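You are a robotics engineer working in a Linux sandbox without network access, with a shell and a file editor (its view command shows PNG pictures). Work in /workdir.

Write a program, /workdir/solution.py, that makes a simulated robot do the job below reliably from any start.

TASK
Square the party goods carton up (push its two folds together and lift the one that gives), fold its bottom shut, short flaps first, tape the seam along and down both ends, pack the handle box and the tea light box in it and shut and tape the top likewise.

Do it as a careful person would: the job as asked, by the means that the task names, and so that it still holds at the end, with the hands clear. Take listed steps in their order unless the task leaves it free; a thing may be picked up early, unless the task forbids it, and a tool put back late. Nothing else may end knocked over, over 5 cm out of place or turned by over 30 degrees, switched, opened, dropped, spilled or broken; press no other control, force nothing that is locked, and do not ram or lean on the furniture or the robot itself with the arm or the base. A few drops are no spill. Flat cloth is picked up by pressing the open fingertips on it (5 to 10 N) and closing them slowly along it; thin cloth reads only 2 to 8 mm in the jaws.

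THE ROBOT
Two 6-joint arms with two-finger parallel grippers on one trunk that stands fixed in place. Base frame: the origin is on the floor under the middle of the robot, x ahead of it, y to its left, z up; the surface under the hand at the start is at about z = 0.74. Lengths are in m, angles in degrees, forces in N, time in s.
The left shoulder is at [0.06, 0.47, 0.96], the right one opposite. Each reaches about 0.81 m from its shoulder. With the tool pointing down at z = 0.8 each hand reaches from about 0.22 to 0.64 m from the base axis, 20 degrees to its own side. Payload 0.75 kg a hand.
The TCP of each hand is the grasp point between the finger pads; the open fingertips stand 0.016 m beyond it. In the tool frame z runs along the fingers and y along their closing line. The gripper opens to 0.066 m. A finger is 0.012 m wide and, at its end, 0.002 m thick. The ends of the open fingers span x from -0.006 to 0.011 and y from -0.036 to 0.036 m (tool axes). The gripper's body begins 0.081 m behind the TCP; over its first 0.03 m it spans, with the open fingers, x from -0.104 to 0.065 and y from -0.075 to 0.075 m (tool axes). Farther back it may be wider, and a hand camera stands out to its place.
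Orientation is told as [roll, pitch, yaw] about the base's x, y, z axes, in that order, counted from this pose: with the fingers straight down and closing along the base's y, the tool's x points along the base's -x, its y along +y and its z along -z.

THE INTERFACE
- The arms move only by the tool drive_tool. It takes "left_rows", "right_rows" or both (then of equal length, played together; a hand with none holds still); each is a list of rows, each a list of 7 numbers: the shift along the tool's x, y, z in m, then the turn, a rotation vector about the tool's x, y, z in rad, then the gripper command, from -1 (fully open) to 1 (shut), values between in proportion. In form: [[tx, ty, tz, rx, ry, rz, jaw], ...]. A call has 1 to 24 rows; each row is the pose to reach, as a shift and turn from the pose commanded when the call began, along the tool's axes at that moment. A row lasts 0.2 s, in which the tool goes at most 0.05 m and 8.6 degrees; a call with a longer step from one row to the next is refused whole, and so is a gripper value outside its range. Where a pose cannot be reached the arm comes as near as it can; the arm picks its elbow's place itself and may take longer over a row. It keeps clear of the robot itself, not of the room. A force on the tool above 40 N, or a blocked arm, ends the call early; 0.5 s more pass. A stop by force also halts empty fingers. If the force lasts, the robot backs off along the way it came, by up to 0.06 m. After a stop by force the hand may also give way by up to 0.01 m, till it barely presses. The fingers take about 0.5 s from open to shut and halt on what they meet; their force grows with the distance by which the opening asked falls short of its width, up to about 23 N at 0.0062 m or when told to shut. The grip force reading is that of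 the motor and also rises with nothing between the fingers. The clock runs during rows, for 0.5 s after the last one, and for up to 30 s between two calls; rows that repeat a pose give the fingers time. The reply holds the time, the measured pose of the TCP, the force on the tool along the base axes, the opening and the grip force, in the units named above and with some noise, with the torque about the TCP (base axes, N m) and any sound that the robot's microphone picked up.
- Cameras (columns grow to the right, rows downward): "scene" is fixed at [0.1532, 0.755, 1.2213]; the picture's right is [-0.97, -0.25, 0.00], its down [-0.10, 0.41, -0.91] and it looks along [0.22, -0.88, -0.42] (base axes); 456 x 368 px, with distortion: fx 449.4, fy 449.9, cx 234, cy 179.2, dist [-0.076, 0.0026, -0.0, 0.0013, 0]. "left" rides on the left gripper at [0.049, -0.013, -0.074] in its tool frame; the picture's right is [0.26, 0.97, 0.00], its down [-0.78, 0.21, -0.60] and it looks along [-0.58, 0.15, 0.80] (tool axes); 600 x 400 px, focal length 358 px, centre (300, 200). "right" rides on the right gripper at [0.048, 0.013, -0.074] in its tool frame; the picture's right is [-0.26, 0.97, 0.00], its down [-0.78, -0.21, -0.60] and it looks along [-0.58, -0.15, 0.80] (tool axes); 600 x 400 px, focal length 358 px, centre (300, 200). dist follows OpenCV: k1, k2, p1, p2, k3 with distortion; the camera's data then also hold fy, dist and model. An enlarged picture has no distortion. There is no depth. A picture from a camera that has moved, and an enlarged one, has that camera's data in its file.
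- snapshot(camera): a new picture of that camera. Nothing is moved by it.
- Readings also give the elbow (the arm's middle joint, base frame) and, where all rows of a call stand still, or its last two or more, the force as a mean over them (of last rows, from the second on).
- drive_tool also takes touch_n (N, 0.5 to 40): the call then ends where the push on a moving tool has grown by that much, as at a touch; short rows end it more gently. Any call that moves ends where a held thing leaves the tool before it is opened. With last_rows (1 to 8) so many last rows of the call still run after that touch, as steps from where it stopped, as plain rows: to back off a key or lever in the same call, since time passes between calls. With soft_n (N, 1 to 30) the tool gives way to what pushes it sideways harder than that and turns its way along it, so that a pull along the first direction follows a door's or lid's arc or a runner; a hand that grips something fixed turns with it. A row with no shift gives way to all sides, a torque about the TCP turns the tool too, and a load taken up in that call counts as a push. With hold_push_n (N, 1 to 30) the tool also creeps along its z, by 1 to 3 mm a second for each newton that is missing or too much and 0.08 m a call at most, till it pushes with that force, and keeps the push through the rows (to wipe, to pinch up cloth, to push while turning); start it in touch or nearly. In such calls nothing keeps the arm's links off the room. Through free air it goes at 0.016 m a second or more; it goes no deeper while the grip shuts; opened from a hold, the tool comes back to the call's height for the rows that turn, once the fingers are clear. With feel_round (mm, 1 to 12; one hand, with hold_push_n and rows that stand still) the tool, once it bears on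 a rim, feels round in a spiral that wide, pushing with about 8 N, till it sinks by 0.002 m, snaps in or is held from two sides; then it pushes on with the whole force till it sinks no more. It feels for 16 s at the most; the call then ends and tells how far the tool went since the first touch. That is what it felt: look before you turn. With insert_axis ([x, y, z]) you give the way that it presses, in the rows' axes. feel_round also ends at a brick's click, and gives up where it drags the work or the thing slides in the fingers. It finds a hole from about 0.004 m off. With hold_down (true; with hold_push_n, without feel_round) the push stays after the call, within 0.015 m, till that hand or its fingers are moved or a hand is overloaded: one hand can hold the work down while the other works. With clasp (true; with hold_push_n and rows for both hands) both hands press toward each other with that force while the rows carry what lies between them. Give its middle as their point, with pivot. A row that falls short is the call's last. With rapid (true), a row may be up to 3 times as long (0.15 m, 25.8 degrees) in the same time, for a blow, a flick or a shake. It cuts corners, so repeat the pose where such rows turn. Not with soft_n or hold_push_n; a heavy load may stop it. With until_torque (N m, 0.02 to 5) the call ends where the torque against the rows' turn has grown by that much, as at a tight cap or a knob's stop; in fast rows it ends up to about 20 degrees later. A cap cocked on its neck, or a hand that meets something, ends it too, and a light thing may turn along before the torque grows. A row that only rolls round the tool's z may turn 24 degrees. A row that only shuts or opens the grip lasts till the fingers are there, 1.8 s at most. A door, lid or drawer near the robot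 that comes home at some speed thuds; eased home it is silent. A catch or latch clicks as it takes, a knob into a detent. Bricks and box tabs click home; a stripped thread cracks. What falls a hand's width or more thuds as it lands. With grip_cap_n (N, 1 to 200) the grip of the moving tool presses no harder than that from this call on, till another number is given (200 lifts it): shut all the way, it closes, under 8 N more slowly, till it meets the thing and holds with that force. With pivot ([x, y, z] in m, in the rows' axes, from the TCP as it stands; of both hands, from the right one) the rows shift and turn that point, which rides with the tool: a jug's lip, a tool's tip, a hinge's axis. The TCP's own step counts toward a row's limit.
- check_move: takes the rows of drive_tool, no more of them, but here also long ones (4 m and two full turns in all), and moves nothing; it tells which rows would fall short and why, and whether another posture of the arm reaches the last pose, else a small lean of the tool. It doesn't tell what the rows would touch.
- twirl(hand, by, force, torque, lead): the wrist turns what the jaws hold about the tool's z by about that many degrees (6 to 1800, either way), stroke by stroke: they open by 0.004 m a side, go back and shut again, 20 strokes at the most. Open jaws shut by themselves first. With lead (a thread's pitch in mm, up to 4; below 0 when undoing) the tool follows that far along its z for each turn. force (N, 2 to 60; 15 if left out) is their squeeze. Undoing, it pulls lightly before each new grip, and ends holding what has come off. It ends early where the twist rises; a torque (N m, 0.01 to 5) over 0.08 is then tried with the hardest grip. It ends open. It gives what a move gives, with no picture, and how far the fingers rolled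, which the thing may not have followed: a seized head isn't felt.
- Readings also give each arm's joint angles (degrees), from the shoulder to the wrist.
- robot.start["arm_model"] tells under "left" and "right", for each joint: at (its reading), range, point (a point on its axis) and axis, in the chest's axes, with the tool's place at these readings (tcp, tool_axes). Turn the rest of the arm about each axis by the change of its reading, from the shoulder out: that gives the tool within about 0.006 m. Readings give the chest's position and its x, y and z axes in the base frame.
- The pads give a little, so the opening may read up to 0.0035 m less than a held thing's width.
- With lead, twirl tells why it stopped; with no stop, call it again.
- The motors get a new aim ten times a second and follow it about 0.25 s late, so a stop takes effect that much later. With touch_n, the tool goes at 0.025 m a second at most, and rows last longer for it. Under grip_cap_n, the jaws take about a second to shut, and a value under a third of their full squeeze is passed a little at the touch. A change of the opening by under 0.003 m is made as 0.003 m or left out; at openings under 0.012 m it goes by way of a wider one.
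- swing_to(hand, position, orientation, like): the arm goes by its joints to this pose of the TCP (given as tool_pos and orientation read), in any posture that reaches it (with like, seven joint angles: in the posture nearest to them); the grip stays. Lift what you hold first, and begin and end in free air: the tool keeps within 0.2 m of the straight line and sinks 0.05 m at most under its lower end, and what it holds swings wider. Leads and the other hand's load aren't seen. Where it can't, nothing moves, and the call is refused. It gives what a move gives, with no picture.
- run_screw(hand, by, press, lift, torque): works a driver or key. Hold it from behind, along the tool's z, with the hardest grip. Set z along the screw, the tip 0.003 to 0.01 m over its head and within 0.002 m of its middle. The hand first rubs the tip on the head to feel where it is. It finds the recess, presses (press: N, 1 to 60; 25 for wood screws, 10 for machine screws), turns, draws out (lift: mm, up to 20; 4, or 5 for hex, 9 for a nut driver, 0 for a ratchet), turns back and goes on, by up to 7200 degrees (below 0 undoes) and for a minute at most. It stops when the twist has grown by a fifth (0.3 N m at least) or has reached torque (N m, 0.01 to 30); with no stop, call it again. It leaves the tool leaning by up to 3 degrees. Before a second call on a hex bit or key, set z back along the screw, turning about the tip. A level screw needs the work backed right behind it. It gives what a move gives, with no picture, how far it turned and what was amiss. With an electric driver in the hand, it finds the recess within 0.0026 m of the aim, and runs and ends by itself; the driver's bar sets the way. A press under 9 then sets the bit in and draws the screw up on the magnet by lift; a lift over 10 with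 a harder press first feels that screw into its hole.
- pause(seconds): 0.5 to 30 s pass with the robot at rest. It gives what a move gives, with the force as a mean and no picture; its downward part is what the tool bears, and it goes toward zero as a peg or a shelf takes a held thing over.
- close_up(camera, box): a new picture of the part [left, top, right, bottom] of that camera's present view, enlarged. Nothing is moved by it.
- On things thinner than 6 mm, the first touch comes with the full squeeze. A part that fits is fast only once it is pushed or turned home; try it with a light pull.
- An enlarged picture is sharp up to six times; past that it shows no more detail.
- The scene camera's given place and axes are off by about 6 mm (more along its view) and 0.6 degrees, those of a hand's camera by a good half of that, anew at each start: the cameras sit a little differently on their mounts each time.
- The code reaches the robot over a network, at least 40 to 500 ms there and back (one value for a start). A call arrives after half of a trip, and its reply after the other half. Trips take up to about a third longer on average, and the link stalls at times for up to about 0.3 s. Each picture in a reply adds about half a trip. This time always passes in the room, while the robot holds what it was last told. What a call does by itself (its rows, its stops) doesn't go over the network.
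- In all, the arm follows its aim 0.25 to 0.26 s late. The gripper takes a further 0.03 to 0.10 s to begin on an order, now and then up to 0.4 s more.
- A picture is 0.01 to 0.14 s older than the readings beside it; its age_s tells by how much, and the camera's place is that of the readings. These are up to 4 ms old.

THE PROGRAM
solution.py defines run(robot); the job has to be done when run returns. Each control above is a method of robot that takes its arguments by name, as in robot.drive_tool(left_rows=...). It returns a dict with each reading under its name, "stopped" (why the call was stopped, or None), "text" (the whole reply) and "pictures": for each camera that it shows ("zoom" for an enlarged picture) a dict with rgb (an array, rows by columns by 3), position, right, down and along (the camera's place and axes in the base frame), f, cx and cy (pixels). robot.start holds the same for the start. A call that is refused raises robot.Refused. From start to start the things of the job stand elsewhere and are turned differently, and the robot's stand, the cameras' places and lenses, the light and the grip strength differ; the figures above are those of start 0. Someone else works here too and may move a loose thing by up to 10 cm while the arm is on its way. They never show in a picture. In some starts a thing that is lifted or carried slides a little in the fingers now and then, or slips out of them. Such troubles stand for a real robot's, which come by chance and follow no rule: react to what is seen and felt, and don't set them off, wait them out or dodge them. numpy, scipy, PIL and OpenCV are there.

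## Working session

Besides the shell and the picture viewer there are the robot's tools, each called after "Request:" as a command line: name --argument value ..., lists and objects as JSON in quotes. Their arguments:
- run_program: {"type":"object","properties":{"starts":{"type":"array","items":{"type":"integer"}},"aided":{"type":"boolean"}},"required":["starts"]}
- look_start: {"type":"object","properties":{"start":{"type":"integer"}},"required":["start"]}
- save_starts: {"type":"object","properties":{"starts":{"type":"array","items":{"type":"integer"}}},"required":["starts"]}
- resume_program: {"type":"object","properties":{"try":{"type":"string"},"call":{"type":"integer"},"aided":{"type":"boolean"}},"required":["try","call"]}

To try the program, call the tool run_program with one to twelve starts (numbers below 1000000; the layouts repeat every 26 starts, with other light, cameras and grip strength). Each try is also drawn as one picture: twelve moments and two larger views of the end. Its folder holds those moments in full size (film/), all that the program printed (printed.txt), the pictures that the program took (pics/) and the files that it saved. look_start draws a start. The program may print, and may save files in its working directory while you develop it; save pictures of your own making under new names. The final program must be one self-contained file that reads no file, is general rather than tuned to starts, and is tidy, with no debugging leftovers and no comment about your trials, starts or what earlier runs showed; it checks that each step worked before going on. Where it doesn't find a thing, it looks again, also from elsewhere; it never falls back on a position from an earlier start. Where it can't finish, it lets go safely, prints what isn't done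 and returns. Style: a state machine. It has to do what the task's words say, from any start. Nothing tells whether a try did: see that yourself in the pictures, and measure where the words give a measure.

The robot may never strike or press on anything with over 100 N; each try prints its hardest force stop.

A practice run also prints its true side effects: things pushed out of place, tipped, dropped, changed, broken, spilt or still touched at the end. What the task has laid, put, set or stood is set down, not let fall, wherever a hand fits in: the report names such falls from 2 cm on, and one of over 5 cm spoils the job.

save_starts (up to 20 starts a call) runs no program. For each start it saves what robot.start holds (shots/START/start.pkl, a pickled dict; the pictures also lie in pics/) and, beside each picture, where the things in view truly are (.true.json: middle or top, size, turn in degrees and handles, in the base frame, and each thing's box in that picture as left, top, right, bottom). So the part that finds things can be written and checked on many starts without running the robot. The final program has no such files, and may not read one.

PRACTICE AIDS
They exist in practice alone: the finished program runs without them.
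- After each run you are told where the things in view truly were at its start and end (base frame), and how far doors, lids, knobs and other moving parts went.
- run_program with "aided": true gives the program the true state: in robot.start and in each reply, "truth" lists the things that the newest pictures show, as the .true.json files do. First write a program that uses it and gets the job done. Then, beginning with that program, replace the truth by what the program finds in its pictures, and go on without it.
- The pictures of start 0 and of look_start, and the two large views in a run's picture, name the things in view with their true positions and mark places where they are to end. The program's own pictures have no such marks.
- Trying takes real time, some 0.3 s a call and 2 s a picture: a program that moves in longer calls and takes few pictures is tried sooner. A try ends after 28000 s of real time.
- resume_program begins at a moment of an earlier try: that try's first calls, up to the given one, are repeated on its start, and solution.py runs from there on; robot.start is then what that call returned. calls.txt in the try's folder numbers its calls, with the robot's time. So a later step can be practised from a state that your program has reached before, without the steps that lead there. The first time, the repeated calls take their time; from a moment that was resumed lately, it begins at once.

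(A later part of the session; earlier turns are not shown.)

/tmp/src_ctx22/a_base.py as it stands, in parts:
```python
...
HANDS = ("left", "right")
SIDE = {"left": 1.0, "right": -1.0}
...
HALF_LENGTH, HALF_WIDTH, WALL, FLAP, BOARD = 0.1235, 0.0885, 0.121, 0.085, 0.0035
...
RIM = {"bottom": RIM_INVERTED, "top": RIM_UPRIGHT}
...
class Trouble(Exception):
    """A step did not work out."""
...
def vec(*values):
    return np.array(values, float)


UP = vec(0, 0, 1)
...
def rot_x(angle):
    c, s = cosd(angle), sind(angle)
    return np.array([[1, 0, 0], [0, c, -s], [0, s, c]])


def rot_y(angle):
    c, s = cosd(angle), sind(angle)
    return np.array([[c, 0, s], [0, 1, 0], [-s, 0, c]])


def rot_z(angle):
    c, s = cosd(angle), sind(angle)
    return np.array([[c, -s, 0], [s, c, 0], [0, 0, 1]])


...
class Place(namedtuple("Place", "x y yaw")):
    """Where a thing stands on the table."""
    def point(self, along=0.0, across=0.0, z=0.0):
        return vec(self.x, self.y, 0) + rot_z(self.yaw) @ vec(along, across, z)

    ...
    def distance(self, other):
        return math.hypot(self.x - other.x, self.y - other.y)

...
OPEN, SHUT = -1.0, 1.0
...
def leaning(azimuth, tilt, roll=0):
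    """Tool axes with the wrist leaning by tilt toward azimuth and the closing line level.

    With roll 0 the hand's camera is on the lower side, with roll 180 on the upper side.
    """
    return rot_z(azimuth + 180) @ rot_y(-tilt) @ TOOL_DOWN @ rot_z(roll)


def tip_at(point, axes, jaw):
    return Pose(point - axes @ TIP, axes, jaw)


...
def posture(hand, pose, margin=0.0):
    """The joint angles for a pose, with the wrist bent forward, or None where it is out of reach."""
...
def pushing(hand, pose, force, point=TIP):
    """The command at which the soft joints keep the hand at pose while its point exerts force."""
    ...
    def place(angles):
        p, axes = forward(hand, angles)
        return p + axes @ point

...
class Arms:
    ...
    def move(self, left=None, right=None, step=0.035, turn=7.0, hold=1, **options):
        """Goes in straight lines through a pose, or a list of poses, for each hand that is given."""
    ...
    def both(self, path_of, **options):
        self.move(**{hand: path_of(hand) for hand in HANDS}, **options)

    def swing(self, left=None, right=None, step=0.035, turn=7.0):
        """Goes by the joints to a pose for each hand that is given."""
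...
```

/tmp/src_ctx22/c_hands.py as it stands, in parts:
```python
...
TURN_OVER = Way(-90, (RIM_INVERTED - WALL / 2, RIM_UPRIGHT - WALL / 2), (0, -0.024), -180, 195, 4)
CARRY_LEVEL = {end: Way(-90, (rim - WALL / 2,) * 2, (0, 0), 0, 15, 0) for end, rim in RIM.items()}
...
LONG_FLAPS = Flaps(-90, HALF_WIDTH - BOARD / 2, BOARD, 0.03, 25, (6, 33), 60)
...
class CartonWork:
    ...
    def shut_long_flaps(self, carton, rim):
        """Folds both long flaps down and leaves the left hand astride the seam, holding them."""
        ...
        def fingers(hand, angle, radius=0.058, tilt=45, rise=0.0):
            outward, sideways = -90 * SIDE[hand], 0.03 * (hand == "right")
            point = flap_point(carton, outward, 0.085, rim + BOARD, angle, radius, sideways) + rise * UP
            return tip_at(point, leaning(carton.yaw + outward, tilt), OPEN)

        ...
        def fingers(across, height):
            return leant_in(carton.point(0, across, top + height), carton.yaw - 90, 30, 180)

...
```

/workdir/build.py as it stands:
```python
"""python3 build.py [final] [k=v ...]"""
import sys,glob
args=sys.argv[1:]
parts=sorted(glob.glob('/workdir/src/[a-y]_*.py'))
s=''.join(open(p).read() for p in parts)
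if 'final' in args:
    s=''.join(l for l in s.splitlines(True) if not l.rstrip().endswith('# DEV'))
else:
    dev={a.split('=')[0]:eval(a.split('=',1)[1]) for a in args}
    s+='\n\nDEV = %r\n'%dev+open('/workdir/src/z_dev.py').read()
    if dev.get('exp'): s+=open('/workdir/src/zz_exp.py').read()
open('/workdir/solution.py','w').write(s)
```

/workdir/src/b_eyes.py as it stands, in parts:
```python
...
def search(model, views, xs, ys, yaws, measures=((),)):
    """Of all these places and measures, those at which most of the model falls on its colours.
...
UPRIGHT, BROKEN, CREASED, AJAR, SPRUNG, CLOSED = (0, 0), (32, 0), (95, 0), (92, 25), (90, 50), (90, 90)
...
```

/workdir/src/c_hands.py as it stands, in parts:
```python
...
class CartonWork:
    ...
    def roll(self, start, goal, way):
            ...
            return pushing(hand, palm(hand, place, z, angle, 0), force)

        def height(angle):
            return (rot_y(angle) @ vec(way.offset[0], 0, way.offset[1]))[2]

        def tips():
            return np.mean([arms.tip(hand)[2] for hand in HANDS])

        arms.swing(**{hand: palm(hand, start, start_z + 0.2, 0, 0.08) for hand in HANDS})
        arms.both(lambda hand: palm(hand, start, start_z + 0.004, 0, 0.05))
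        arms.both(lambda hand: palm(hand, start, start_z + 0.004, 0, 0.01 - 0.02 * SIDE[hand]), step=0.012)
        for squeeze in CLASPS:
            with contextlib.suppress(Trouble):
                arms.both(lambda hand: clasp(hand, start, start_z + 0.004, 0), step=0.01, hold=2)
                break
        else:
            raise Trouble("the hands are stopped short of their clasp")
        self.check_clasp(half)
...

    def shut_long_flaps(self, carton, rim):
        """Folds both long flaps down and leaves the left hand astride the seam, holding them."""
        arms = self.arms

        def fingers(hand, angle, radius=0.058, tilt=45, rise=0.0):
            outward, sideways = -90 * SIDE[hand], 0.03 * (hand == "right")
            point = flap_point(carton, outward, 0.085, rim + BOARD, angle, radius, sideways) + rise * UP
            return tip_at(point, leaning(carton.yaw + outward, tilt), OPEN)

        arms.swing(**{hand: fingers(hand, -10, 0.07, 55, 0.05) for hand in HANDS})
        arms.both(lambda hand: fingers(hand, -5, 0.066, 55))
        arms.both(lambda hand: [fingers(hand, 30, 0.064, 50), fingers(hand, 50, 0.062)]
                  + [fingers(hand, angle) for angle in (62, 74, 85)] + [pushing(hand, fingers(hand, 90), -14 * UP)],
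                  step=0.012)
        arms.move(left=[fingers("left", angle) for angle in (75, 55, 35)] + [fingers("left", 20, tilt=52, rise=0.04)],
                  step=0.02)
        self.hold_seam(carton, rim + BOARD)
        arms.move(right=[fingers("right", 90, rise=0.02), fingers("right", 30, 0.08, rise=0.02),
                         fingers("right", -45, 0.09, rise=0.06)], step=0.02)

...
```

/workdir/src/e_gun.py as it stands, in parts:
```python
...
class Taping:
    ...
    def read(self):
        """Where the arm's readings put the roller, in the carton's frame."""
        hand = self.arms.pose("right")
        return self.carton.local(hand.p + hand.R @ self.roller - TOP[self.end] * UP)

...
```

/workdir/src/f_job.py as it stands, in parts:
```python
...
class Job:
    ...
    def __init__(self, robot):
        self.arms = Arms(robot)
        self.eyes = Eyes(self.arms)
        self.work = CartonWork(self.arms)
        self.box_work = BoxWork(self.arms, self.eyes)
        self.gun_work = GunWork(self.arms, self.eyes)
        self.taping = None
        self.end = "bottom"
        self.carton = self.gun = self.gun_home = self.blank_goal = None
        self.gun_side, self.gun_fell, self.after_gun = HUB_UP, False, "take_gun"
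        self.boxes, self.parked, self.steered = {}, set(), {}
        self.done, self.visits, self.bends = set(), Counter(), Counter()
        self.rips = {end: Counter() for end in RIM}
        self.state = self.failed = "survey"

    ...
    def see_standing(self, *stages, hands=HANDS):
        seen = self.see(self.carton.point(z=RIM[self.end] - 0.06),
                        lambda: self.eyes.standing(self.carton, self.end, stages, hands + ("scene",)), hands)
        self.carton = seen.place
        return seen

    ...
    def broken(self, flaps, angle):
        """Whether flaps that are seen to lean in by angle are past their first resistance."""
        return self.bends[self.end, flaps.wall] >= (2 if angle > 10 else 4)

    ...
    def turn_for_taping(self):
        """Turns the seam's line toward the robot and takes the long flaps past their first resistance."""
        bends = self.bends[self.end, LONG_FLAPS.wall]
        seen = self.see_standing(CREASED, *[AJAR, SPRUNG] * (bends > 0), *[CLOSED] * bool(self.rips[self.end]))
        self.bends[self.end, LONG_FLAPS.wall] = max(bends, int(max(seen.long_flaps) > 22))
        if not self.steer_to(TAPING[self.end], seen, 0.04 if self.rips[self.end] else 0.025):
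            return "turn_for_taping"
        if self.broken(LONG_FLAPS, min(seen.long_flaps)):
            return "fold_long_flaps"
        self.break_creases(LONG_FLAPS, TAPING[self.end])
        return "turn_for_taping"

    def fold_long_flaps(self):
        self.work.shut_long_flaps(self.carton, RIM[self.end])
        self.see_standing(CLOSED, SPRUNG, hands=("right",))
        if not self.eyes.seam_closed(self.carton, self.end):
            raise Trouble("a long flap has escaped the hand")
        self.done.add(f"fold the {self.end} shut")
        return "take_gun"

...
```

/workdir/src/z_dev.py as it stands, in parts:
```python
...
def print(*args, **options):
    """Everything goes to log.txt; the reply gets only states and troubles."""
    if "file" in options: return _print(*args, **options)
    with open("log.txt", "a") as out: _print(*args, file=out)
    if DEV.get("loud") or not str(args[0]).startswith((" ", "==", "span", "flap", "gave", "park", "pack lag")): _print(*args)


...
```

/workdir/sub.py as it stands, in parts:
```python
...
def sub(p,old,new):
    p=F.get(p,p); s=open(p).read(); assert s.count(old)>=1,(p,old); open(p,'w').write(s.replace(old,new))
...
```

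```bash
cd /workdir && sed -n 1,70p src/c_hands.py; sed -n '/^def within_reach/,$p' src/a_base.py; ls runs/145_start132/at_* | tail -32 | head -12
```

```text
# ---------------------------------------------------------------------------- handling the carton

BLANK_MIDDLE = sum(FOLDS.values()) / 2
ROLLING_AXIS = TABLE + 0.235
CLASPS, PRESS = (17, 15, 13), 16
OVERBEND = 135
TWIST = 40

# A way to roll: the left hand's wall, the heights of the walls' middle before and after, the clasp's
# offset from it (ahead, up), the angle, and the hands' twist and droop at the outset.
Way = namedtuple("Way", "wall heights offset angle twist droop")
STAND_UP = Way(0, (TABLE + HALF_WIDTH, RIM_INVERTED - WALL / 2), (-0.03, 0.015), 90, 45, 0)
TURN_OVER = Way(-90, (RIM_INVERTED - WALL / 2, RIM_UPRIGHT - WALL / 2), (0, -0.024), -180, 195, 4)
CARRY_LEVEL = {end: Way(-90, (rim - WALL / 2,) * 2, (0, 0), 0, 15, 0) for end, rim in RIM.items()}

# A pair of flaps: the left hand's wall, its hinge's distance from the middle and height over the rim, how
# far toward the robot the hands pinch and tilt, their outward lean at the outset and the end, and the bend.
Flaps = namedtuple("Flaps", "wall hinge lift nearer tilt leans bend")
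SHORT_FLAPS = Flaps(0, HALF_LENGTH - BOARD / 2, 0, -0.01, 15, (0, 24), 72)
LONG_FLAPS = Flaps(-90, HALF_WIDTH - BOARD / 2, BOARD, 0.03, 25, (6, 33), 60)


def flap_point(carton, outward, hinge, rim, angle, radius, sideways=0.0):
    """A point just off a flap's outer face; outward is its wall's bearing in the carton's frame."""
    wall = Place(carton.x, carton.y, carton.yaw + outward)
    return wall.point(hinge - radius * sind(angle) + 0.003 * cosd(angle), sideways,
                      rim + radius * cosd(angle) + 0.003 * sind(angle))


def leant_in(point, azimuth, tilt, roll):
    """The open left hand with its tips at point, tilted further than asked where its reach needs that."""
    poses = [tip_at(point, leaning(azimuth, tilt + more, roll), OPEN) for more in range(20)]
    return next((pose for pose in poses if stretch("left", pose) < 0.593), poses[-1])


class CartonWork:
    """The moves that the two hands make on the carton."""

    def __init__(self, arms):
        self.arms = arms

    def drag(self, start, goal, grips):
        """Slides the flat blank under the fingertips; grips says how far along it each hand presses."""
        arms, steps = self.arms, math.ceil(max(start.distance(goal) / 0.02, abs(goal.yaw - start.yaw) / 4, 1))
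        places = [start.toward(goal, share) for share in np.linspace(0, 1, steps + 1)]
        paths = {hand: self.pressing_path(hand, places, along) for hand, along in grips.items()}
        if not all(paths.values()):
            return False
        push = dict.fromkeys(paths, 0.0)

        def press(index):
            arms.move(**{hand: pushing(hand, path[index], -push[hand] * UP) for hand, path in paths.items()},
                      step=0.015)
            for hand in paths:
                push[hand] += np.clip(0.4 * (PRESS - arms.force(hand)[2]), -5, 5)

        arms.swing(**{hand: shifted(path[0], 0.12 * UP) for hand, path in paths.items()})
        arms.move(**{hand: shifted(path[0], 0.015 * UP) for hand, path in paths.items()})
        for _ in range(8):
            press(0)
            if all(arms.force(hand)[2] > 0.7 * PRESS for hand in paths):
                break
        for index in range(1, steps + 1):
            press(index)
        arms.move(**{hand: shifted(path[-1], 0.03 * UP) for hand, path in paths.items()}, step=0.015)
        arms.move(**{hand: shifted(path[-1], 0.12 * UP) for hand, path in paths.items()})
        return True

def within_reach(hand, *poses):
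    """Whether the arm takes all these poses with something to spare."""
    postures = [posture(hand, pose, 4) for pose in poses]
    return (all(q is not None and q[4] > 12 for q in postures)
            and all(stretch(hand, pose) < 0.596 for pose in poses)
            and all(np.abs(a - b).max() < 120 for a, b in zip(postures, postures[1:])))


def drawn_in(hand, pose):
    """The pose, brought level toward the shoulder as far as is needed to reach it."""
    toward = unit((SHOULDER[hand] - pose.p) * (1, 1, 0))
    poses = [shifted(pose, distance * toward) for distance in np.arange(0, 0.15, 0.005)]
    return next((near for near in poses if stretch(hand, near) < 0.598), poses[-1])


def viewpoint(hand, target, azimuth, distance):
    """A pose from which the hand's camera sees target between the open fingers, as nearly as asked as may be."""
    sight = unit(vec(-0.47, 0.12 * SIDE[hand], 0.88))
    camera = vec(0.049, -0.013 * SIDE[hand], -0.074)
    for turn, nearer, tilt in itertools.product((0, -15, 15, -30, 30), (0, 0.05, 0.1),
                                                (15, 20, 25, 30, 35, 40, 45, 10, 5, 0)):
        axes = leaning((azimuth + turn) * SIDE[hand], tilt)
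        pose = Pose(target - axes @ ((distance - nearer) * sight + camera), axes, OPEN)
        if pose.p[0] > 0.22 and abs(pose.p[1]) < 0.6 and pose.p[2] > 1.02 and within_reach(hand, pose):
            return pose
    return RESTING[hand]


def pushing(hand, pose, force, point=TIP):
    """The command at which the soft joints keep the hand at pose while its point exerts force."""
    q = posture(hand, pose, -10)
    if q is None:
        raise Trouble(f"the {hand} hand cannot reach where it has to push")

    def place(angles):
        p, axes = forward(hand, angles)
        return p + axes @ point

    jacobian = np.array([place(q + 0.01 * e) - place(q) for e in np.eye(6)]) / math.radians(0.01)
    return Pose(*forward(hand, q + np.degrees(jacobian @ force / STIFFNESS)), pose.jaw)


class Arms:
    """Drives the hands through poses in the base frame and keeps the latest readings."""

    def __init__(self, robot):
        self.robot = robot
        self.readings = robot.start
        self.heard = ""
        self.command = {hand: self.pose(hand, OPEN) for hand in HANDS}

    def call(self, tool, **arguments):
        try:
            reply = getattr(self.robot, tool)(**arguments)
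        except self.robot.Refused as refusal:
            raise Trouble(f"the robot refused: {refusal}") from refusal
        if "left_tool_pos" in reply:
            self.readings = reply
        self.heard += " ".join(line for line in reply["text"].splitlines() if line.startswith("heard"))
        return reply

    def listen(self):
        """The sounds since the last time of asking."""
        heard, self.heard = self.heard, ""
        return heard

    def pose(self, hand, jaw=None):
        turn = Rotation.from_euler("xyz", self.readings[hand + "_orientation"], degrees=True)
        return Pose(vec(*self.readings[hand + "_tool_pos"]), turn.as_matrix() @ TOOL_DOWN, jaw)

    def tip(self, hand):
        pose = self.pose(hand)
        return pose.p + pose.R @ TIP

    def width(self, hand):
        return self.readings[hand + "_width"]

    def force(self, hand):
        return vec(*self.readings[hand + "_wrist_force"])

    def torque(self, hand):
        return vec(*self.readings[hand + "_ft_torque"])

    def move(self, left=None, right=None, step=0.035, turn=7.0, hold=1, **options):
        """Goes in straight lines through a pose, or a list of poses, for each hand that is given."""
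        paths = {hand: path if isinstance(path, list) else [path]
                 for hand, path in zip(HANDS, (left, right)) if path is not None}
        rows = {hand: [self.command[hand]] for hand in paths}
        for index in range(max(len(path) for path in paths.values())):
            legs = {}
            for hand, path in paths.items():
                start, goal = rows[hand][-1], path[min(index, len(path) - 1)]
                legs[hand] = start, goal, rotvec(start.R.T @ goal.R)
            count = max(max(np.linalg.norm(goal.p - start.p) / step, math.degrees(np.linalg.norm(arc)) / turn)
                        for start, goal, arc in legs.values())
            count = max(1, math.ceil(count - 1e-6))
            for hand, (start, goal, arc) in legs.items():
                rows[hand] += [Pose(start.p + (goal.p - start.p) * share, start.R @ turned(arc * share), goal.jaw)
                               for share in np.arange(1, count + 1) / count]
        rows = {hand: poses[1:] + poses[-1:] * hold for hand, poses in rows.items()}
        for hand, poses in rows.items():
            if posture(hand, poses[-1]) is None:
                raise Trouble(f"the {hand} hand cannot reach {poses[-1].p.round(3)}")
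        for first in range(0, len(next(iter(rows.values()))), 24):
            self.drive({hand: poses[first:first + 24] for hand, poses in rows.items()}, options)

    def drive(self, rows, options):
        arguments = dict(options)
        for hand, poses in rows.items():
            p, axes, _ = self.command[hand]
            arguments[hand + "_rows"] = [
                [float(v) for v in (*((pose.p - p) @ axes), *rotvec(axes.T @ pose.R), pose.jaw)] for pose in poses]
        loads = {hand: np.linalg.norm(self.force(hand)) for hand in HANDS if hand not in rows}
        reply = self.call("drive_tool", **arguments)
        for hand, load in loads.items():
            # The robot eases off a resting hand that is overloaded, and does not say so.
            if load > 30 and np.linalg.norm(self.force(hand)) < 6:
                self.command[hand] = self.pose(hand, self.command[hand].jaw)
        stop = reply["stopped"] or next((line for line in reply["text"].splitlines() if "out of reach" in line), None)
        for hand, poses in rows.items():
            self.command[hand] = self.pose(hand, poses[-1].jaw) if stop else poses[-1]
        if stop:
            raise (Dropped if "left the tool" in stop else Trouble)(stop.split(";")[0])

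    def both(self, path_of, **options):
        self.move(**{hand: path_of(hand) for hand in HANDS}, **options)

    def swing(self, left=None, right=None, step=0.035, turn=7.0):
        """Goes by the joints to a pose for each hand that is given."""
        goals = {hand: goal for hand, goal in zip(HANDS, (left, right)) if goal is not None}
        ends = {}
        for hand, goal in goals.items():
            start, end = posture(hand, self.command[hand], -10), posture(hand, goal)
            if start is None:
                start = np.delete(self.readings[hand + "_joint angles"], 2)
            if end is None:
                raise Trouble(f"the {hand} hand cannot reach {goal.p.round(3)}")
            ends[hand] = start, end
        for count in itertools.count(2):
            paths = {hand: [Pose(*forward(hand, start + (end - start) * share), goals[hand].jaw)
                            for share in np.linspace(0, 1, count + 1)] for hand, (start, end) in ends.items()}
            if all(np.linalg.norm(b.p - a.p) < step and math.degrees(np.linalg.norm(rotvec(a.R.T @ b.R))) < turn
                   for path in paths.values() for a, b in zip(path, path[1:])):
                break
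        self.move(**{hand: path[1:] for hand, path in paths.items()}, step=step, turn=turn)

    def settle(self, axes=(1, 1, 1), tolerance=0.0015, **goals):
        """Corrects the commands till the hands read where they should; returns the corrections."""
        for _ in range(4):
            errors = {hand: (goal.p - self.pose(hand).p) * axes for hand, goal in goals.items()}
            if all(np.abs(error).max() < tolerance for error in errors.values()):
                break
            self.move(**{hand: shifted(self.command[hand], np.clip(error, -0.012, 0.012))
                         for hand, error in errors.items()})
        return {hand: self.command[hand].p - goal.p for hand, goal in goals.items()}

    def grip(self, hand, jaw, hold=3, **options):
        self.move(**{hand: self.command[hand]._replace(jaw=jaw)}, hold=hold, **options)

    def retreat(self, hands=HANDS):
        """Lets go, draws the hands back along their fingers and lifts them clear of everything on the table."""
        for hand in hands:
            if self.width(hand) < 0.064 and self.width(hand) > 0.001:
                self.grip(hand, OPEN, grip_cap_n=200)
        for rise in (0.0, 0.1, 0.2, 0.3):
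            goals = {}
            for hand in hands:
                pose = self.pose(hand, self.command[hand].jaw)
                back = shifted(pose, min(0.1, 1.08 - pose.p[2]) * UP if rise else -0.04 * pose.R[:, 2])
                back = drawn_in(hand, back)
                if pose.p[2] < 1.05 and posture(hand, back) is not None:
                    goals[hand] = back
            if goals:
                self.move(**goals, step=0.02)
        self.swing(**{hand: RESTING[hand] for hand in hands})
        for hand in hands:
            self.name_pose(hand)

    def name_pose(self, hand):
        """Gives the robot the commanded pose outright, since a stop by force shifts the one that rows count from."""
        p, axes, _ = self.command[hand]
        orientation = Rotation.from_matrix(axes @ TOOL_DOWN).as_euler("xyz", degrees=True)
        self.call("swing_to", hand=hand, position=p.tolist(), orientation=orientation.tolist(),
                  like=list(self.readings[hand + "_joint angles"]))
runs/145_start132/at_210_turn_for_taping.pkl
runs/145_start132/at_214_fold_long_flaps.pkl
runs/145_start132/at_229_take_gun.pkl
runs/145_start132/at_249_tape_far_end.pkl
runs/145_start132/at_262_recover.pkl
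runs/145_start132/at_267_return_gun.pkl
runs/145_start132/at_276_check_gun_home.pkl
runs/145_start132/at_279_check_tape.pkl
runs/145_start132/at_283_turn_for_taping.pkl
runs/145_start132/at_287_recover.pkl
runs/145_start132/at_290_turn_for_taping.pkl
runs/145_start132/at_294_recover.pkl
```

```bash
cd /workdir && cat > /tmp/r.py <<'EOF'
import sys; sys.path.insert(0,'/workdir')
exec(open('/workdir/src/a_base.py').read()+open('/workdir/src/c_hands.py').read())
import pickle
def palm(way,hand, place, z, angle, outside):
    half=HALF_WIDTH
    frame = rot_z(place.yaw + way.wall - 90)
    offset = vec(way.offset[0], SIDE[hand] * (half + outside), way.offset[1])
    axes = rot_x(SIDE[hand] * way.droop) @ rot_y(way.twist + angle) @ leaning(SIDE[hand] * 90, 90)
    return tip_at(place.point(z=z) + frame @ rot_y(angle) @ offset, frame @ axes, OPEN)
for nm,way in (('carry',CARRY_LEVEL['bottom']),('turn',TURN_OVER)):
  for x,y in ((0.386,-0.16),(0.35,-0.24),(0.44,-0.2),(0.3,-0.1),(0.42,-0.03),(0.46,-0.12)):
    print(nm,x,y,[yaw for yaw in range(110,250,5) if all(posture(h,palm(way,h,Place(x,y,yaw),way.heights[0]+dz,0,o)) is not None for h in HANDS for dz,o in ((0.2,0.08),(0,0.05),(0,-0.02)))])
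EOF
python3 /tmp/r.py
```

```text
carry 0.386 -0.16 [160, 165, 170, 175, 180, 185, 190, 195, 200, 210, 215]
carry 0.35 -0.24 [165, 170, 175, 180, 185, 190, 195, 200]
carry 0.44 -0.2 [175, 180, 185, 190, 195, 200, 205]
carry 0.3 -0.1 [140, 145, 150, 170, 175, 180, 185, 190, 195, 200, 210, 215]
carry 0.42 -0.03 [150, 155, 160, 165, 170, 175, 180, 185, 190, 195, 200, 205, 210]
carry 0.46 -0.12 [165, 170, 175, 180, 185, 190, 195, 200, 205]
turn 0.386 -0.16 [160, 165, 170, 175, 180, 185, 190, 195, 200, 210, 215]
turn 0.35 -0.24 [165, 170, 175, 180, 185, 190, 195, 205]
turn 0.44 -0.2 [175, 180, 185, 190, 195, 200, 205]
turn 0.3 -0.1 [140, 145, 150, 155, 160, 165, 170, 175, 180, 185, 190, 195, 200, 210, 215, 220, 225, 230]
turn 0.42 -0.03 [150, 155, 160, 165, 170, 175, 180, 185, 190, 195, 200, 205, 210]
turn 0.46 -0.12 [165, 170, 175, 180, 185, 190, 195, 200, 205]
```

```bash
cd /workdir && cat > /tmp/e2.py <<'EOF'
from sub import *
sub('c', '''        arms.swing(**{hand: palm(hand, start, start_z + 0.2, 0, 0.08) for hand in HANDS})
''', '''        def in_reach(place):
            return all(posture(hand, palm(hand, place, start_z + rise, 0, outside)) is not None
                       for hand in HANDS for rise, outside in ((0.2, 0.08), (0, 0.05), (0, -0.02)))

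        # Where the hands cannot meet the walls squarely, their clasp turns the carton to them.
        turns = [start._replace(yaw=start.yaw + off) for off in sorted(range(-36, 37, 3), key=abs)]
        start = next(filter(in_reach, turns), start)
        arms.swing(**{hand: palm(hand, start, start_z + 0.2, 0, 0.08) for hand in HANDS})
''')
sub('c', '''    def shut_long_flaps(self, carton, rim):
        """Folds both long flaps down and leaves the left hand astride the seam, holding them."""
''', '''    def shut_long_flaps(self, carton, rim, order):
        """Folds both long flaps down and leaves the left hand astride the seam, holding them.

        The hand with the softer flap has to go first, since its press keeps the carton from sliding.
        """
''')
sub('c', '''        arms.both(lambda hand: [fingers(hand, 30, 0.064, 50), fingers(hand, 50, 0.062)]
                  + [fingers(hand, angle) for angle in (62, 74, 85)] + [pushing(hand, fingers(hand, 90), -14 * UP)],
                  step=0.012)
''', '''        arms.both(lambda hand: fingers(hand, 30, 0.064, 50), step=0.012, hold=0)
        for hand in order:
            path = [fingers(hand, 50, 0.062)] + [fingers(hand, angle) for angle in (62, 74, 85)]
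            arms.move(**{hand: path + [pushing(hand, fingers(hand, 90), -14 * UP)]}, step=0.012)
''')
sub('f', '''        if self.broken(LONG_FLAPS, min(seen.long_flaps)):
''', '''        if self.broken(LONG_FLAPS, min(seen.long_flaps)):
            self.folding_order = HANDS if seen.long_flaps[1] > seen.long_flaps[0] + 4 else HANDS[::-1]
''')
sub('f', '''        self.work.shut_long_flaps(self.carton, RIM[self.end])
        self.see_standing(CLOSED, SPRUNG, hands=("right",))
''', '''        before = self.carton
        self.work.shut_long_flaps(before, RIM[self.end], self.folding_order)
        if self.see_standing(CLOSED, SPRUNG, hands=("right",)).place.distance(before) > 0.045:
            raise Trouble("the carton has slid away under the hands")
''')
sub('f', '''        self.boxes, self.parked, self.steered = {}, set(), {}
''', '''        self.boxes, self.parked, self.steered, self.folding_order = {}, set(), {}, HANDS
''')
EOF
python3 /tmp/e2.py; grep -n "^HANDS" src/a_base.py; cat src/z_dev.py | sed -n '100,181p'; python3 build.py "resume=('145_start132',210)" "until='take_gun'"
```

```text
18:HANDS = ("left", "right")
        where = [f for f in traceback.extract_stack() if f.filename.endswith("solution.py") and f.name not in ("run", "drive", "move", "_traced", "both", "swing", "settle", "grip", "go", "_go", "press")][-1]
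        f = lambda v, k=1: "(" + " ".join("%.0f" % (x * k) for x in v) + ")"
        heard = " ".join(line[6:] for line in self.readings["text"].splitlines() if line.startswith("heard"))
        with open("trace.txt", "a") as out:
            print("[%d] %s:%d" % (self.count, where.name, where.lineno), *["%s %s d%s F%s w%.0f" % (h[0], f(self.tip(h), 1e3), f(self.tip(h) - rows[h][-1].p - rows[h][-1].R @ TIP, 1e3), f(self.readings[h + "_wrist_force"]), self.width(h) * 1e3) for h in rows], self.readings["stopped"] or "", heard, spy(self), file=out)
Arms.drive = _traced
_plain_go = Taping.go
def _go(self, along, z, lean):
    torque = _plain_go(self, along, z, lean); arms = self.arms; hand = arms.pose("right"); carton = self.carton
    heard = " ".join(line[6:] for line in arms.readings["text"].splitlines() if line.startswith("heard")); true = ""
    if DEV.get("roller"):
        SEEN["fresh"] = []; arms.call("snapshot", camera="right"); arms.call("snapshot", camera=DEV["roller"])
        if true_middle(): SEEN["middle"] = true_middle()._replace(yaw=carton.yaw + wrap(true_middle().yaw - carton.yaw, 180))
        carton = SEEN.get("middle", carton)
        g = SEEN["truth"]["blue tape gun"]; d = carton.local(vec(*g["handles"][0])) - carton.local(true_roller(hand))
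        true = "true" + "*" * ("middle" in SEEN) + mm(carton.local(true_roller(hand) - TOP[self.end] * UP)) + " lean %.0f" % math.degrees(math.atan2(d[0], d[2])) + " C" + show(carton) + " F" + mm(arms.force("right") @ rot_z(carton.yaw) / 1e3)
    print("[%d]" % arms.count, mm((along, z, lean / 1e3)), "side %.0f" % (self.trim[1] * 1e3), "read", mm(self.read()), "est", mm(self.where()), true, "T%.2f" % torque, "w%.1f" % (arms.width("right") * 1e3), heard, file=open("tape.txt", "a"))
    return torque
Taping.go = _go


def plain(v):
    if isinstance(v, (Place, Pose, Grasp)): return ("@", type(v).__name__, tuple(v))
    if isinstance(v, Taping): return ("#", data(v))
    if type(v) is dict: return {plain(k): plain(x) for k, x in v.items()}
    if type(v) is tuple: return tuple(plain(x) for x in v)
    return v


def unplain(v, job=None):
    if isinstance(v, tuple) and v and isinstance(v[0], str) and v[0] == "@": return globals()[v[1]](*v[2])
    if isinstance(v, tuple) and v and isinstance(v[0], str) and v[0] == "#":
        t = Taping(job.arms, job.eyes, None, None, None); vars(t).update(unplain(v[1])); return t
    if type(v) is dict: return {unplain(k): unplain(x, job) for k, x in v.items()}
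    if type(v) is tuple: return tuple(unplain(x, job) for x in v)
    return v


def data(o):
    return {k: plain(v) for k, v in vars(o).items() if k not in ("robot", "readings", "arms", "eyes", "work", "box_work", "gun_work")}


_init = Trouble.__init__
def _where(self, *args):
    _init(self, *args)
    if not isinstance(self, Unseen): print("   !!", args, [(f.name, f.lineno) for f in traceback.extract_stack() if f.filename.endswith("solution.py") and not f.name.startswith("_") and f.name not in ("run", "step", "move", "both")])
Trouble.__init__ = _where
_print = print
def print(*args, **options):
    """Everything goes to log.txt; the reply gets only states and troubles."""
    if "file" in options: return _print(*args, **options)
    with open("log.txt", "a") as out: _print(*args, file=out)
    if DEV.get("loud") or not str(args[0]).startswith((" ", "==", "span", "flap", "gave", "park", "pack lag")): _print(*args)


def run(robot):
    job = Job(robot)
    parts = dict(job=job, arms=job.arms, eyes=job.eyes, gun=job.gun_work, box=job.box_work)
    if DEV.get("resume"):
        import glob
        saved = pickle.load(open(glob.glob("/workdir/runs/%s*/at_%03d_*.pkl" % DEV["resume"])[0], "rb"))
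        for k, o in parts.items(): vars(o).update(unplain(saved.get(k, {}), job))
        vars(job).pop("creasings", None); job.state = DEV.get("state", saved["state"]); vars(job).pop("to_pack", None); job.done |= set(DEV.get("done", ()))
        if job.taping: job.rips[job.taping.end] = job.taping.rips
        for k in ("short", "long"):
            for e in RIM:
                if job.bends[e, k]: job.bends[e, dict(short=SHORT_FLAPS, long=LONG_FLAPS)[k].wall] = 4
        job.arms.call("pause", seconds=0.5)
    if DEV.get("exp"):
        return experiment(job)
    count = troubles = 0
    while job.state and count < DEV.get("states", 150):
        count += 1
        print("== [%d] %s %s t=%.0f" % (job.arms.count, job.end, job.state, job.arms.readings["time_s"]))
        pickle.dump(dict(state=job.state, **{k: data(o) for k, o in parts.items()}), open("at_%03d_%s.pkl" % (job.arms.count, job.state), "wb"))
        if job.state == DEV.get("until") and count > 1: break
        if job.state == "recover":
            for h in HANDS: print("  ", h, job.arms.pose(h).p, job.arms.readings[h + "_joint angles"], job.arms.readings[h + "_wrist_force"], job.arms.width(h))
            troubles += 1
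            if troubles > DEV.get("troubles", 2): break
        job.step()
    print("END", job.end, job.state, [step for step in STEPS if step not in job.done])
```

Request:
resume_program --try "145_start132" --call 210

```text
start 132: the program ran to its end; ended at 412 s after 21 calls; force stops 0; side effects: parcel back bottom is still touched; parcel front bottom is still touched; picture: runs/149_start132/film.png
truly, at the start (base frame, m): party goods carton middle [0.436, -0.219, 0.742], turned -75.0 degrees; handle box middle [0.358, 0.029, 0.759], turned -85.0 degrees; party goods carton inside top [0.383, -0.233, 0.828], turned -75.0 degrees; tea light box middle [0.5, 0.042, 0.758], turned -49.0 degrees; party goods carton back bottom flap middle [0.379, -0.41, 0.752], turned to 0.0 degrees (shut 90.0, open 0.0); party goods carton front bottom flap middle [0.335, -0.246, 0.742], turned to 0.0 degrees (shut 90.0, open 0.0); party goods carton left bottom flap middle [0.33, -0.211, 0.749], turned to 0.0 degrees (shut 90.0, open 0.0); party goods carton back wall middle [0.479, -0.384, 0.752], turned to 178.0 degrees (shut 90.0, open 0.0); party goods carton left wall middle [0.427, -0.185, 0.749], turned to 2.0 degrees (shut 90.0, open 0.0); party goods carton back top flap middle [0.579, -0.357, 0.752], turned to 0.0 degrees (shut 90.0, open 0.0); party goods carton front top flap middle [0.536, -0.193, 0.742], turned to 0.0 degrees (shut 90.0, open 0.0); party goods carton left top flap middle [0.523, -0.16, 0.749], turned to 0.0 degrees (shut 90.0, open 0.0)
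truly, at the end (base frame, m): party goods carton middle [0.341, -0.239, 0.886], turned -16.0 degrees; handle box middle [0.364, 0.231, 0.759], turned -4.0 degrees; party goods carton inside top [0.365, -0.155, 0.941], turned -16.0 degrees; tea light box middle [0.541, 0.23, 0.758], turned -4.0 degrees; party goods carton left bottom flap middle [0.291, -0.135, 0.935], turned to 101.4 degrees (shut 90.0, open 0.0); party goods carton left wall middle [0.25, -0.122, 0.886], turned to 88.3 degrees (shut 90.0, open 0.0); party goods carton back bottom flap middle [0.382, -0.114, 0.952], turned to 83.3 degrees (shut 90.0, open 0.0); party goods carton front bottom flap middle [0.353, -0.197, 0.947], turned to 90.6 degrees (shut 90.0, open 0.0); party goods carton back wall middle [0.394, -0.073, 0.886], turned to 91.7 degrees (shut 90.0, open 0.0); party goods carton right bottom flap middle [0.444, -0.176, 0.94], turned to 93.9 degrees (shut 90.0, open 0.0); party goods carton left top flap middle [0.251, -0.122, 0.786], turned to 0.1 degrees (shut 90.0, open 0.0); party goods carton right wall middle [0.485, -0.189, 0.887], turned to 88.3 degrees (shut 90.0, open 0.0); party goods carton front top flap middle [0.342, -0.237, 0.783], turned to 1.9 degrees (shut 90.0, open 0.0); party goods carton right top flap middle [0.485, -0.189, 0.787], turned to -0.0 degrees (shut 90.0, open 0.0)
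truly, parts that move: party goods carton back bottom flap turns from 90 (shut) to 0 (open) degrees: 0 at the start, -6.8 to 90.4 on the way, 83.3 at the end; party goods carton front bottom flap turns from 90 (shut) to 0 (open) degrees: 0 at the start, -8.8 to 90.6 on the way, 90.6 at the end; party goods carton left bottom flap turns from 90 (shut) to 0 (open) degrees: 0 at the start, 0 to 167 on the way, 101.4 at the end; party goods carton back wall turns from 90 (shut) to 0 (open) degrees: 178 at the start, 52.6 to 178 on the way, 91.7 at the end; party goods carton left wall turns from 90 (shut) to 0 (open) degrees: 2 at the start, 2 to 127.4 on the way, 88.3 at the end; party goods carton back top flap turns from 90 (shut) to 0 (open) degrees: 0 at the start, -9.6 to 7.3 on the way, 0.2 at the end; party goods carton front top flap turns from 90 (shut) to 0 (open) degrees: 0 at the start, -5.1 to 10.5 on the way, 1.9 at the end; party goods carton left top flap turns from 90 (shut) to 0 (open) degrees: 0 at the start, 0 to 0.1 on the way, 0.1 at the end
END bottom take_gun ['tape the bottom', 'pack the handle box', 'pack the tea light box', 'fold the top shut', 'tape the top', 'put the tape gun back']
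```

```bash
cd /workdir && cat runs/149_start132/log.txt | cut -c1-160; for s in 130 133 134 135 139 142 145 147; do echo "--- $s"; grep -B3 "!!" runs/145_start$s/log.txt | cut -c1-190 | head -24; tail -1 runs/145_start$s/log.txt | cut -c1-100; done
```

```text
== [211] bottom turn_for_taping t=371
   [215] standing (361 -141 163.5) skew -2 short [85. 87.] long [33. 17.] |  sup 0.82 0.82 0.79
== [215] bottom fold_long_flaps t=375
   [230] standing (368 -149 164.7) skew -1 short [87. 87.] long [93. 94.] |  sup 0.94 0.88
      seam 1 2.1 0.06
   [231] seam_closed True sup 0.72 0.60 0.69
== [231] bottom take_gun t=410
END bottom take_gun ['tape the bottom', 'pack the handle box', 'pack the tea light box', 'fold the top shut', 'tape the top', 'put the tape gun back']
--- 130
   [222] gun (391 -629 12.1) sup 0.85
   [229] gun_below (412 -617 10.2) sup 0.93 0.93
   [234] gun_below (412 -616 9.9) sup 0.94 0.94
   !! ('stopped in row 14 (right hand): the held thing left the tool',) [('take_gun', 2080), ('take', 1577), ('drive', 315)]
--
      seam 2 0.3 0.16
   [312] roller_on_top (38 0) sup 0.73 0.74 0.73
== [321] bottom tape_near_end t=550
   !! ('the roller does not meet the near wall',) [('tape_near_end', 2109), ('wall', 1713), ('up_near_wall', 1818)]
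--
   [476] roller_on_top (28 -1) sup 0.70 0.69 0.70
== [484] bottom tape_near_end t=838
== [504] bottom return_gun t=868
   !! ('stopped in row 14 (right hand): the held thing left the tool',) [('return_gun', 2115), ('carry_back', 1632), ('drive', 315)]
--
== [511] bottom check_gun_home t=882
   [514] gun (470 -253 225.4) sup 0.00 0.84
   [519] gun_below (485 -252 223.6) sup 0.95 0.95
   !! ('the right hand cannot reach [ 0.51  -0.192  0.953]',) [('check_gun_home', 2130), ('move_to', 1607), ('take', 1577)]
--
== [521] bottom recover t=906
   left [0.3024 0.2995 1.194 ] [25.6, -13.9, 0.0, 80.4, 14.7, 103.7, -49.5] [1.5, -0.5, 0.5] 0.066
   right [ 0.5498 -0.152   0.7675] [33.0, 64.8, 0.0, 38.0, 0.0, 78.7, -10.7] [-3.2, -2.4, 1.4] 0.0221
   !! ('the right hand cannot reach [ 0.463 -0.207  1.025]',) [('recover', 2198), ('free_hands', 2189), ('lay_down', 1602), ('put_back', 1588)]
END bottom recover ['tape the bottom', 'pack the handle box', 'pack the tea light box', 'fold the to
--- 133
   [225] gun (607 -618 30.5) sup 0.68
   [232] gun_below (566 -649 31.9) sup 0.93 0.82
   [236] gun_below (572 -642 32.5) sup 0.95 0.95
   !! ('stopped in row 15 (right hand): the held thing left the tool',) [('take_gun', 2080), ('take', 1577), ('drive', 315)]
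--
   [249] gun (539 -705 44.9) sup 0.72
   [254] gun_below (571 -708 50.2) sup 0.90 0.86
   [260] gun_below (560 -711 51.5) sup 0.63 0.53
   !! ('stopped in row 6 (right hand): the force on the tool passed its limit at 40 N (the readings are from after the stop)',) [('take_gun', 2080), ('take', 1576), ('grip_handle', 1568), ('
--
== [291] bottom take_gun t=544
   [294] gun (556 -703 48.7) sup 0.76
   [301] gun_below (563 -704 51.0) sup 0.57 0.81
   !! ('stopped in row 2 (right hand): the force on the tool passed its limit at 40 N (the readings are from after the stop)',) [('take_gun', 2080), ('take', 1579), ('grip', 350), ('drive', 
--
   [385] roller_ahead (-136 1) sup 
      band 0.87
   [387] roller_ahead (-136 1) sup 
   !! ("the roller does not pass the far wall's edge",) [('tape_far_end', 2092), ('wall', 1713), ('up_far_wall', 1747)]
--
== [399] bottom return_gun t=754
== [408] bottom check_gun_home t=783
   [411] gun (605 -673 56.3) sup 0.72
   !! ('the right hand cannot reach [ 0.562 -0.786  0.929]',) [('check_gun_home', 2128), ('hover', 1557), ('swing', 329)]
END bottom recover ['tape the bottom', 'pack the handle box', 'pack the tea light box', 'fold the to
--- 134
== [84] bottom square_up t=120
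span -0.0
gave 0.005981189202197479
   !! ('stopped in row 5 (right hand): the held thing left the tool',) [('square_up', 1987), ('raise_fold', 1086), ('drive', 315)]
--
== [156] bottom square_up t=233
span -0.002
gave 0.006776814078353344
   !! ('stopped in row 9 (right hand): the held thing left the tool',) [('square_up', 1987), ('raise_fold', 1091), ('drive', 315)]
--
== [203] bottom square_up t=307
span 0.0177
gave 0.006456293750482678
   !! ('stopped in row 7 (right hand): the held thing left the tool',) [('square_up', 1987), ('raise_fold', 1086), ('drive', 315)]
--
   [398] roller UNSEEN sup 0.08 0.18 0.08
   [400] roller UNSEEN sup 0.09 0.13 0.07
   [402] roller UNSEEN sup 0.17 0.06 0.01
   !! ('the roller is not found over the seam',) [('tape_far_end', 2091), ('line_up', 1694)]
END top None []
--- 135
   [593] roller_ahead (-68 -3) sup 
      band 0.89
   [595] roller_ahead (-60 -3) sup 
   !! ('the tape has not stuck on the seam',) [('tape_far_end', 2095)]
END top None []
--- 139
== [94] bottom square_up t=143
span 0.0133
gave 0.010203569604568086
   !! ('stopped in row 6 (right hand): the arm was blocked',) [('square_up', 1987), ('raise_fold', 1082), ('drive', 315)]
END top None []
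--- 142
END top None []
--- 145
END top None []
--- 147
park handle box Place(x=np.float64(0.3293533567538273), y=np.float64(0.1610877641983268), yaw=np.float64(39.04674213163789)) Grasp(flip=0, pitch=10, roll=0, skew=0, offset=0) Place(x=0.34, y
   [11] box_below h(324 162 39.3) sup 0.96 0.96
   [14] box_below h(321 162 38.8) sup 0.96 0.96
   !! ('stopped in row 5 (left hand): the held thing left the tool',) [('make_room', 1943), ('park', 1961), ('pick', 1409), ('drive', 315)]
--
   [300] roller_on_top (31 -6) sup 0.68 0.68 0.68
== [307] bottom tape_near_end t=502
== [326] bottom return_gun t=530
   !! ('stopped in row 11 (right hand): the held thing left the tool',) [('return_gun', 2115), ('carry_back', 1633), ('turn', 1620), ('drive', 315)]
--
   right [ 0.4209 -0.5013  1.0717] [-17.2, -8.9, 0.0, 101.6, 23.5, 75.4, -84.6] [2.5, 0.7, 1.6] 0.0
== [333] bottom check_gun_home t=546
   [336] gun (637 -504 78.8) sup 0.58
   !! ('the right hand cannot reach [ 0.64  -0.625  0.929]',) [('check_gun_home', 2128), ('hover', 1557), ('swing', 329)]
--
   right [ 0.6222 -0.6075  0.8595] [-13.7, 57.0, 0.0, 35.8, 0.0, 88.6, 99.4] [-14.1, 3.3, -1.0] 0.0656
== [370] bottom check_gun_home t=616
   [373] gun (643 -490 73.0) sup 0.51
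   !! ('the right hand cannot reach [ 0.633 -0.611  0.929]',) [('check_gun_home', 2128), ('hover', 1557), ('swing', 329)]
--
   right [ 0.6205 -0.6069  0.8594] [-13.7, 55.8, 0.0, 38.0, 0.0, 87.3, 100.5] [-15.0, 3.2, -1.3] 0.066
== [636] top take_gun t=1086
   [639] gun (643 -489 70.9) sup 0.52
   !! ('the right hand cannot reach [ 0.629 -0.609  0.929]',) [('take_gun', 2079), ('hover', 1557), ('swing', 329)]
END top recover ['tape the top', 'put the tape gun back']
```

```bash
cd /workdir && sed -n '/== \[84\]/,/== \[26[0-9]\]/p' runs/145_start134/log.txt | cut -c1-170 | head -70; grep -E "^\[(9[0-9]|10[0-9]|11[0-9])\] " runs/145_start134/trace.txt | cut -c1-170
```

```text
== [84] bottom square_up t=120
span -0.0
gave 0.005981189202197479
   !! ('stopped in row 5 (right hand): the held thing left the tool',) [('square_up', 1987), ('raise_fold', 1086), ('drive', 315)]
square_up: stopped in row 5 (right hand): the held thing left the tool
== [102] bottom recover t=153
   left [0.3937 0.0877 0.7773] [40.5, 37.6, 0.0, 95.9, 38.9, 36.1, 7.3] [3.8, -2.6, -0.7] 0.0
   right [ 0.364  -0.3585  0.7657] [2.3, 23.7, 0.0, 131.3, 55.7, 36.9, -44.6] [-3.0, 0.1, 0.4] 0.0245
== [110] bottom place_blank t=166
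   [114] lying (390 -53 84.8) open -0  sup 0.93 0.18 0.38 0.43
== [114] bottom square_up t=168
span 0.0049
gave 0.004662899409752008
== [135] bottom stand_up t=208
   [139] lying (392 -60 82.9) open -0  sup 0.92 0.86 0.40 0.46
== [139] bottom place_blank t=212
   [143] lying (392 -60 82.9) open -0  sup 0.94 0.84 0.41 0.45
== [152] bottom place_blank t=231
   [156] lying (389 -50 88.8) open -1  sup 0.95 0.95 0.45 0.56
== [156] bottom square_up t=233
span -0.002
gave 0.006776814078353344
   !! ('stopped in row 9 (right hand): the held thing left the tool',) [('square_up', 1987), ('raise_fold', 1091), ('drive', 315)]
square_up: stopped in row 9 (right hand): the held thing left the tool
== [177] bottom recover t=273
   left [0.3831 0.1845 0.9903] [30.1, 6.9, 0.0, 99.4, 28.2, 64.0, 18.6] [-0.6, -0.2, -0.4] 0.0
   right [ 0.3642 -0.4063  0.8204] [-6.1, 14.3, 0.0, 129.2, 39.6, 48.7, -34.4] [-1.5, -0.1, -0.9] 0.0272
== [185] bottom place_blank t=286
   [189] lying (373 -111 89.2) open -1  sup 0.98 0.37 0.39 0.40
== [199] bottom place_blank t=304
   [203] lying (389 -56 90.6) open -1  sup 0.95 0.95 0.54 0.55
== [203] bottom square_up t=307
span 0.0177
gave 0.006456293750482678
   !! ('stopped in row 7 (right hand): the held thing left the tool',) [('square_up', 1987), ('raise_fold', 1086), ('drive', 315)]
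square_up: stopped in row 7 (right hand): the held thing left the tool
== [220] bottom recover t=340
   left [0.3751 0.1023 0.8082] [40.7, 29.9, 0.0, 103.6, 40.3, 34.5, 10.0] [2.4, -1.8, 0.8] 0.0
   right [ 0.3803 -0.3611  0.7628] [2.0, 26.0, 0.0, 126.4, 50.4, 39.3, -42.3] [0.0, 0.2, 1.1] 0.0248
== [228] bottom place_blank t=353
   [232] lying (387 -59 90.0) open -1  sup 0.94 0.94 0.51 0.60
== [232] bottom square_up t=355
span 0.0172
gave 0.01668024132319096
== [255] bottom stand_up t=401
   [259] lying (404 -79 88.9) open 82  sup 0.49 0.70 0.84 0.88
span 0.0127
span 0.0124
== [269] bottom check_standing t=432
[90] raise_fold:1047 r (372 -367 748) d(6 0 5) F(1 -5 14) w20   
[91] raise_fold:1054 l (400 88 742) d(24 21 1) F(3 8 14) w0   
[92] raise_fold:1054 l (399 86 742) d(22 22 -3) F(2 11 12) w0   
[93] raise_fold:1054 l (380 67 743) d(0 7 -6) F(-3 3 3) w0   
[94] raise_fold:1054 l (384 54 742) d(7 14 -8) F(-5 6 3) w0   
[95] raise_fold:1054 l (386 44 742) d(11 16 -8) F(-6 10 7) w0   
[96] raise_fold:1054 l (387 42 742) d(13 25 -8) F(-13 24 16) w0   
[97] raise_fold:1054 l (387 42 742) d(14 27 -8) F(-13 24 15) w0   
[98] raise_fold:1065 l (388 42 742) d(28 20 4) F(1 12 19) w0 r (372 -365 749) d(11 -20 4) F(-3 -17 15) w26   
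[99] raise_fold:1066 r (370 -362 770) d(6 -22 -5) F(4 -15 -5) w26   
[100] raise_fold:1074 l (388 42 742) d(21 14 5) F(0 8 20) w0 r (368 -343 841) d(7 -28 -6) F(-1 -18 -2) w26   
[101] raise_fold:1085 r (366 -360 752) d(4 -6 2) F(-2 -8 4) w29   
[102] raise_fold:1086 l (390 81 763) d(-5 -101 -229) F(4 -3 -1) w0 stopped in row 5 (right hand): the held thing left the tool; the commanded pose is now the measured one
[103] retreat:356 r (361 -339 759) d(-0 15 9) F(-7 6 18) w64   
[104] retreat:366 l (389 98 791) d(-2 -1 -8) F(6 -6 -4) w0 r (359 -355 790) d(-1 4 -3) F(2 1 -5) w66   
[105] retreat:366 l (384 101 879) d(-5 3 -12) F(-0 -0 -5) w0 r (356 -354 885) d(-3 1 -5) F(0 -0 -6) w66   
[106] retreat:366 l (381 102 967) d(-3 1 -11) F(0 0 -5) w0 r (356 -353 980) d(-0 1 -5) F(2 0 -4) w66   
[107] retreat:366 l (380 103 1057) d(-1 1 -8) F(-1 0 -4) w0 r (356 -354 1062) d(-0 -1 -5) F(0 0 -4) w66   
[108] retreat:367 l (301 299 1184) d(1 1 0) F(5 -3 6) w66 r (304 -299 1179) d(3 -1 -5) F(1 1 -4) w66   
[111] see:1902 l (280 195 1110) d(-2 2 -1) F(2 -1 4) w66 r (282 -403 1109) d(0 1 -2) F(5 1 4) w66   
[115] raise_fold:1039 l (399 86 865) d(-3 2 -5) F(-2 1 3) w0 r (360 -367 874) d(-1 0 -0) F(1 -1 4) w16   
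[116] raise_fold:1040 l (401 85 756) d(-2 1 -4) F(1 -1 2) w0 r (362 -366 763) d(0 1 -1) F(1 -0 3) w16   
[117] raise_fold:1044 l (398 87 743) d(0 -1 5) F(-4 4 16) w0 r (359 -368 748) d(1 0 -1) F(2 -1 2) w17   
[118] raise_fold:1044 r (359 -368 746) d(1 0 0) F(1 -1 7) w16   
[119] raise_fold:1044 r (359 -368 746) d(1 -0 3) F(-3 -3 16) w16   
```

```bash
cd /workdir && python3 - <<'EOF'
import glob,re
for f in sorted(glob.glob('/workdir/runs/1[345]*_start*/log.txt')):
    L=open(f).read().split('\n'); out=[]
    for i,l in enumerate(L):
        if l.startswith('gave'):
            nx=[x for x in L[i+1:i+12] if ' lying ' in x][:1]
            out.append('%.1f'%(float(l.split()[1])*1e3)+('!' if '!!' in L[i+1] else '')+'>'+(re.search(r'\) (\S+)',nx[0]).group(1)[:4] if nx and ')' in nx[0] else '?'))
    if out: print(f.split('/')[-2],out)
EOF
```

```text
131_start47 ['22.2>open']
132_start26 ['15.1>open']
132_start27 ['18.1>open']
132_start29 ['19.6>open']
132_start39 ['19.7>open']
132_start47 ['21.0>open']
132_start48 ['17.1>open']
134_start52 ['14.8>open']
134_start54 ['20.2>open']
134_start56 ['18.0>open']
134_start61 ['21.5>open']
134_start62 ['20.9>open']
134_start63 ['13.7>open']
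134_start64 ['21.5>open']
134_start67 ['17.1>open']
134_start69 ['15.9>open']
135_start100 ['17.5>open']
135_start101 ['14.8>open']
135_start79 ['19.8>open']
135_start85 ['20.0>open']
135_start86 ['1.8>open', '22.2>open']
135_start91 ['19.0>open']
135_start92 ['17.8>open']
135_start94 ['17.6>open']
135_start96 ['16.4>open']
135_start97 ['15.0>open']
135_start98 ['20.9>open']
135_start99 ['37.3>open', '37.1>open', '22.2>open']
136_start105 ['19.1>open']
136_start111 ['19.7>open']
136_start112 ['22.4>open']
136_start117 ['18.7>open']
136_start118 ['14.8>open']
136_start120 ['-1.4>open', '18.3>open']
136_start122 ['16.9>open']
136_start123 ['14.1>open']
136_start124 ['18.0>open']
136_start125 ['22.2>open']
136_start126 ['19.2>open']
136_start127 ['16.6>open']
145_start130 ['15.1>open']
145_start132 ['22.4>open']
145_start133 ['19.8>open']
145_start134 ['6.0!>open', '4.7>open', '6.8!>open', '6.5!>open', '16.7>open']
145_start135 ['17.0>open']
145_start136 ['18.7>open']
145_start139 ['10.2!>open', '21.1>open']
145_start140 ['20.9>open']
145_start141 ['16.0>open']
145_start142 ['21.3>open']
145_start145 ['14.6>open']
145_start147 ['12.8>open']
```

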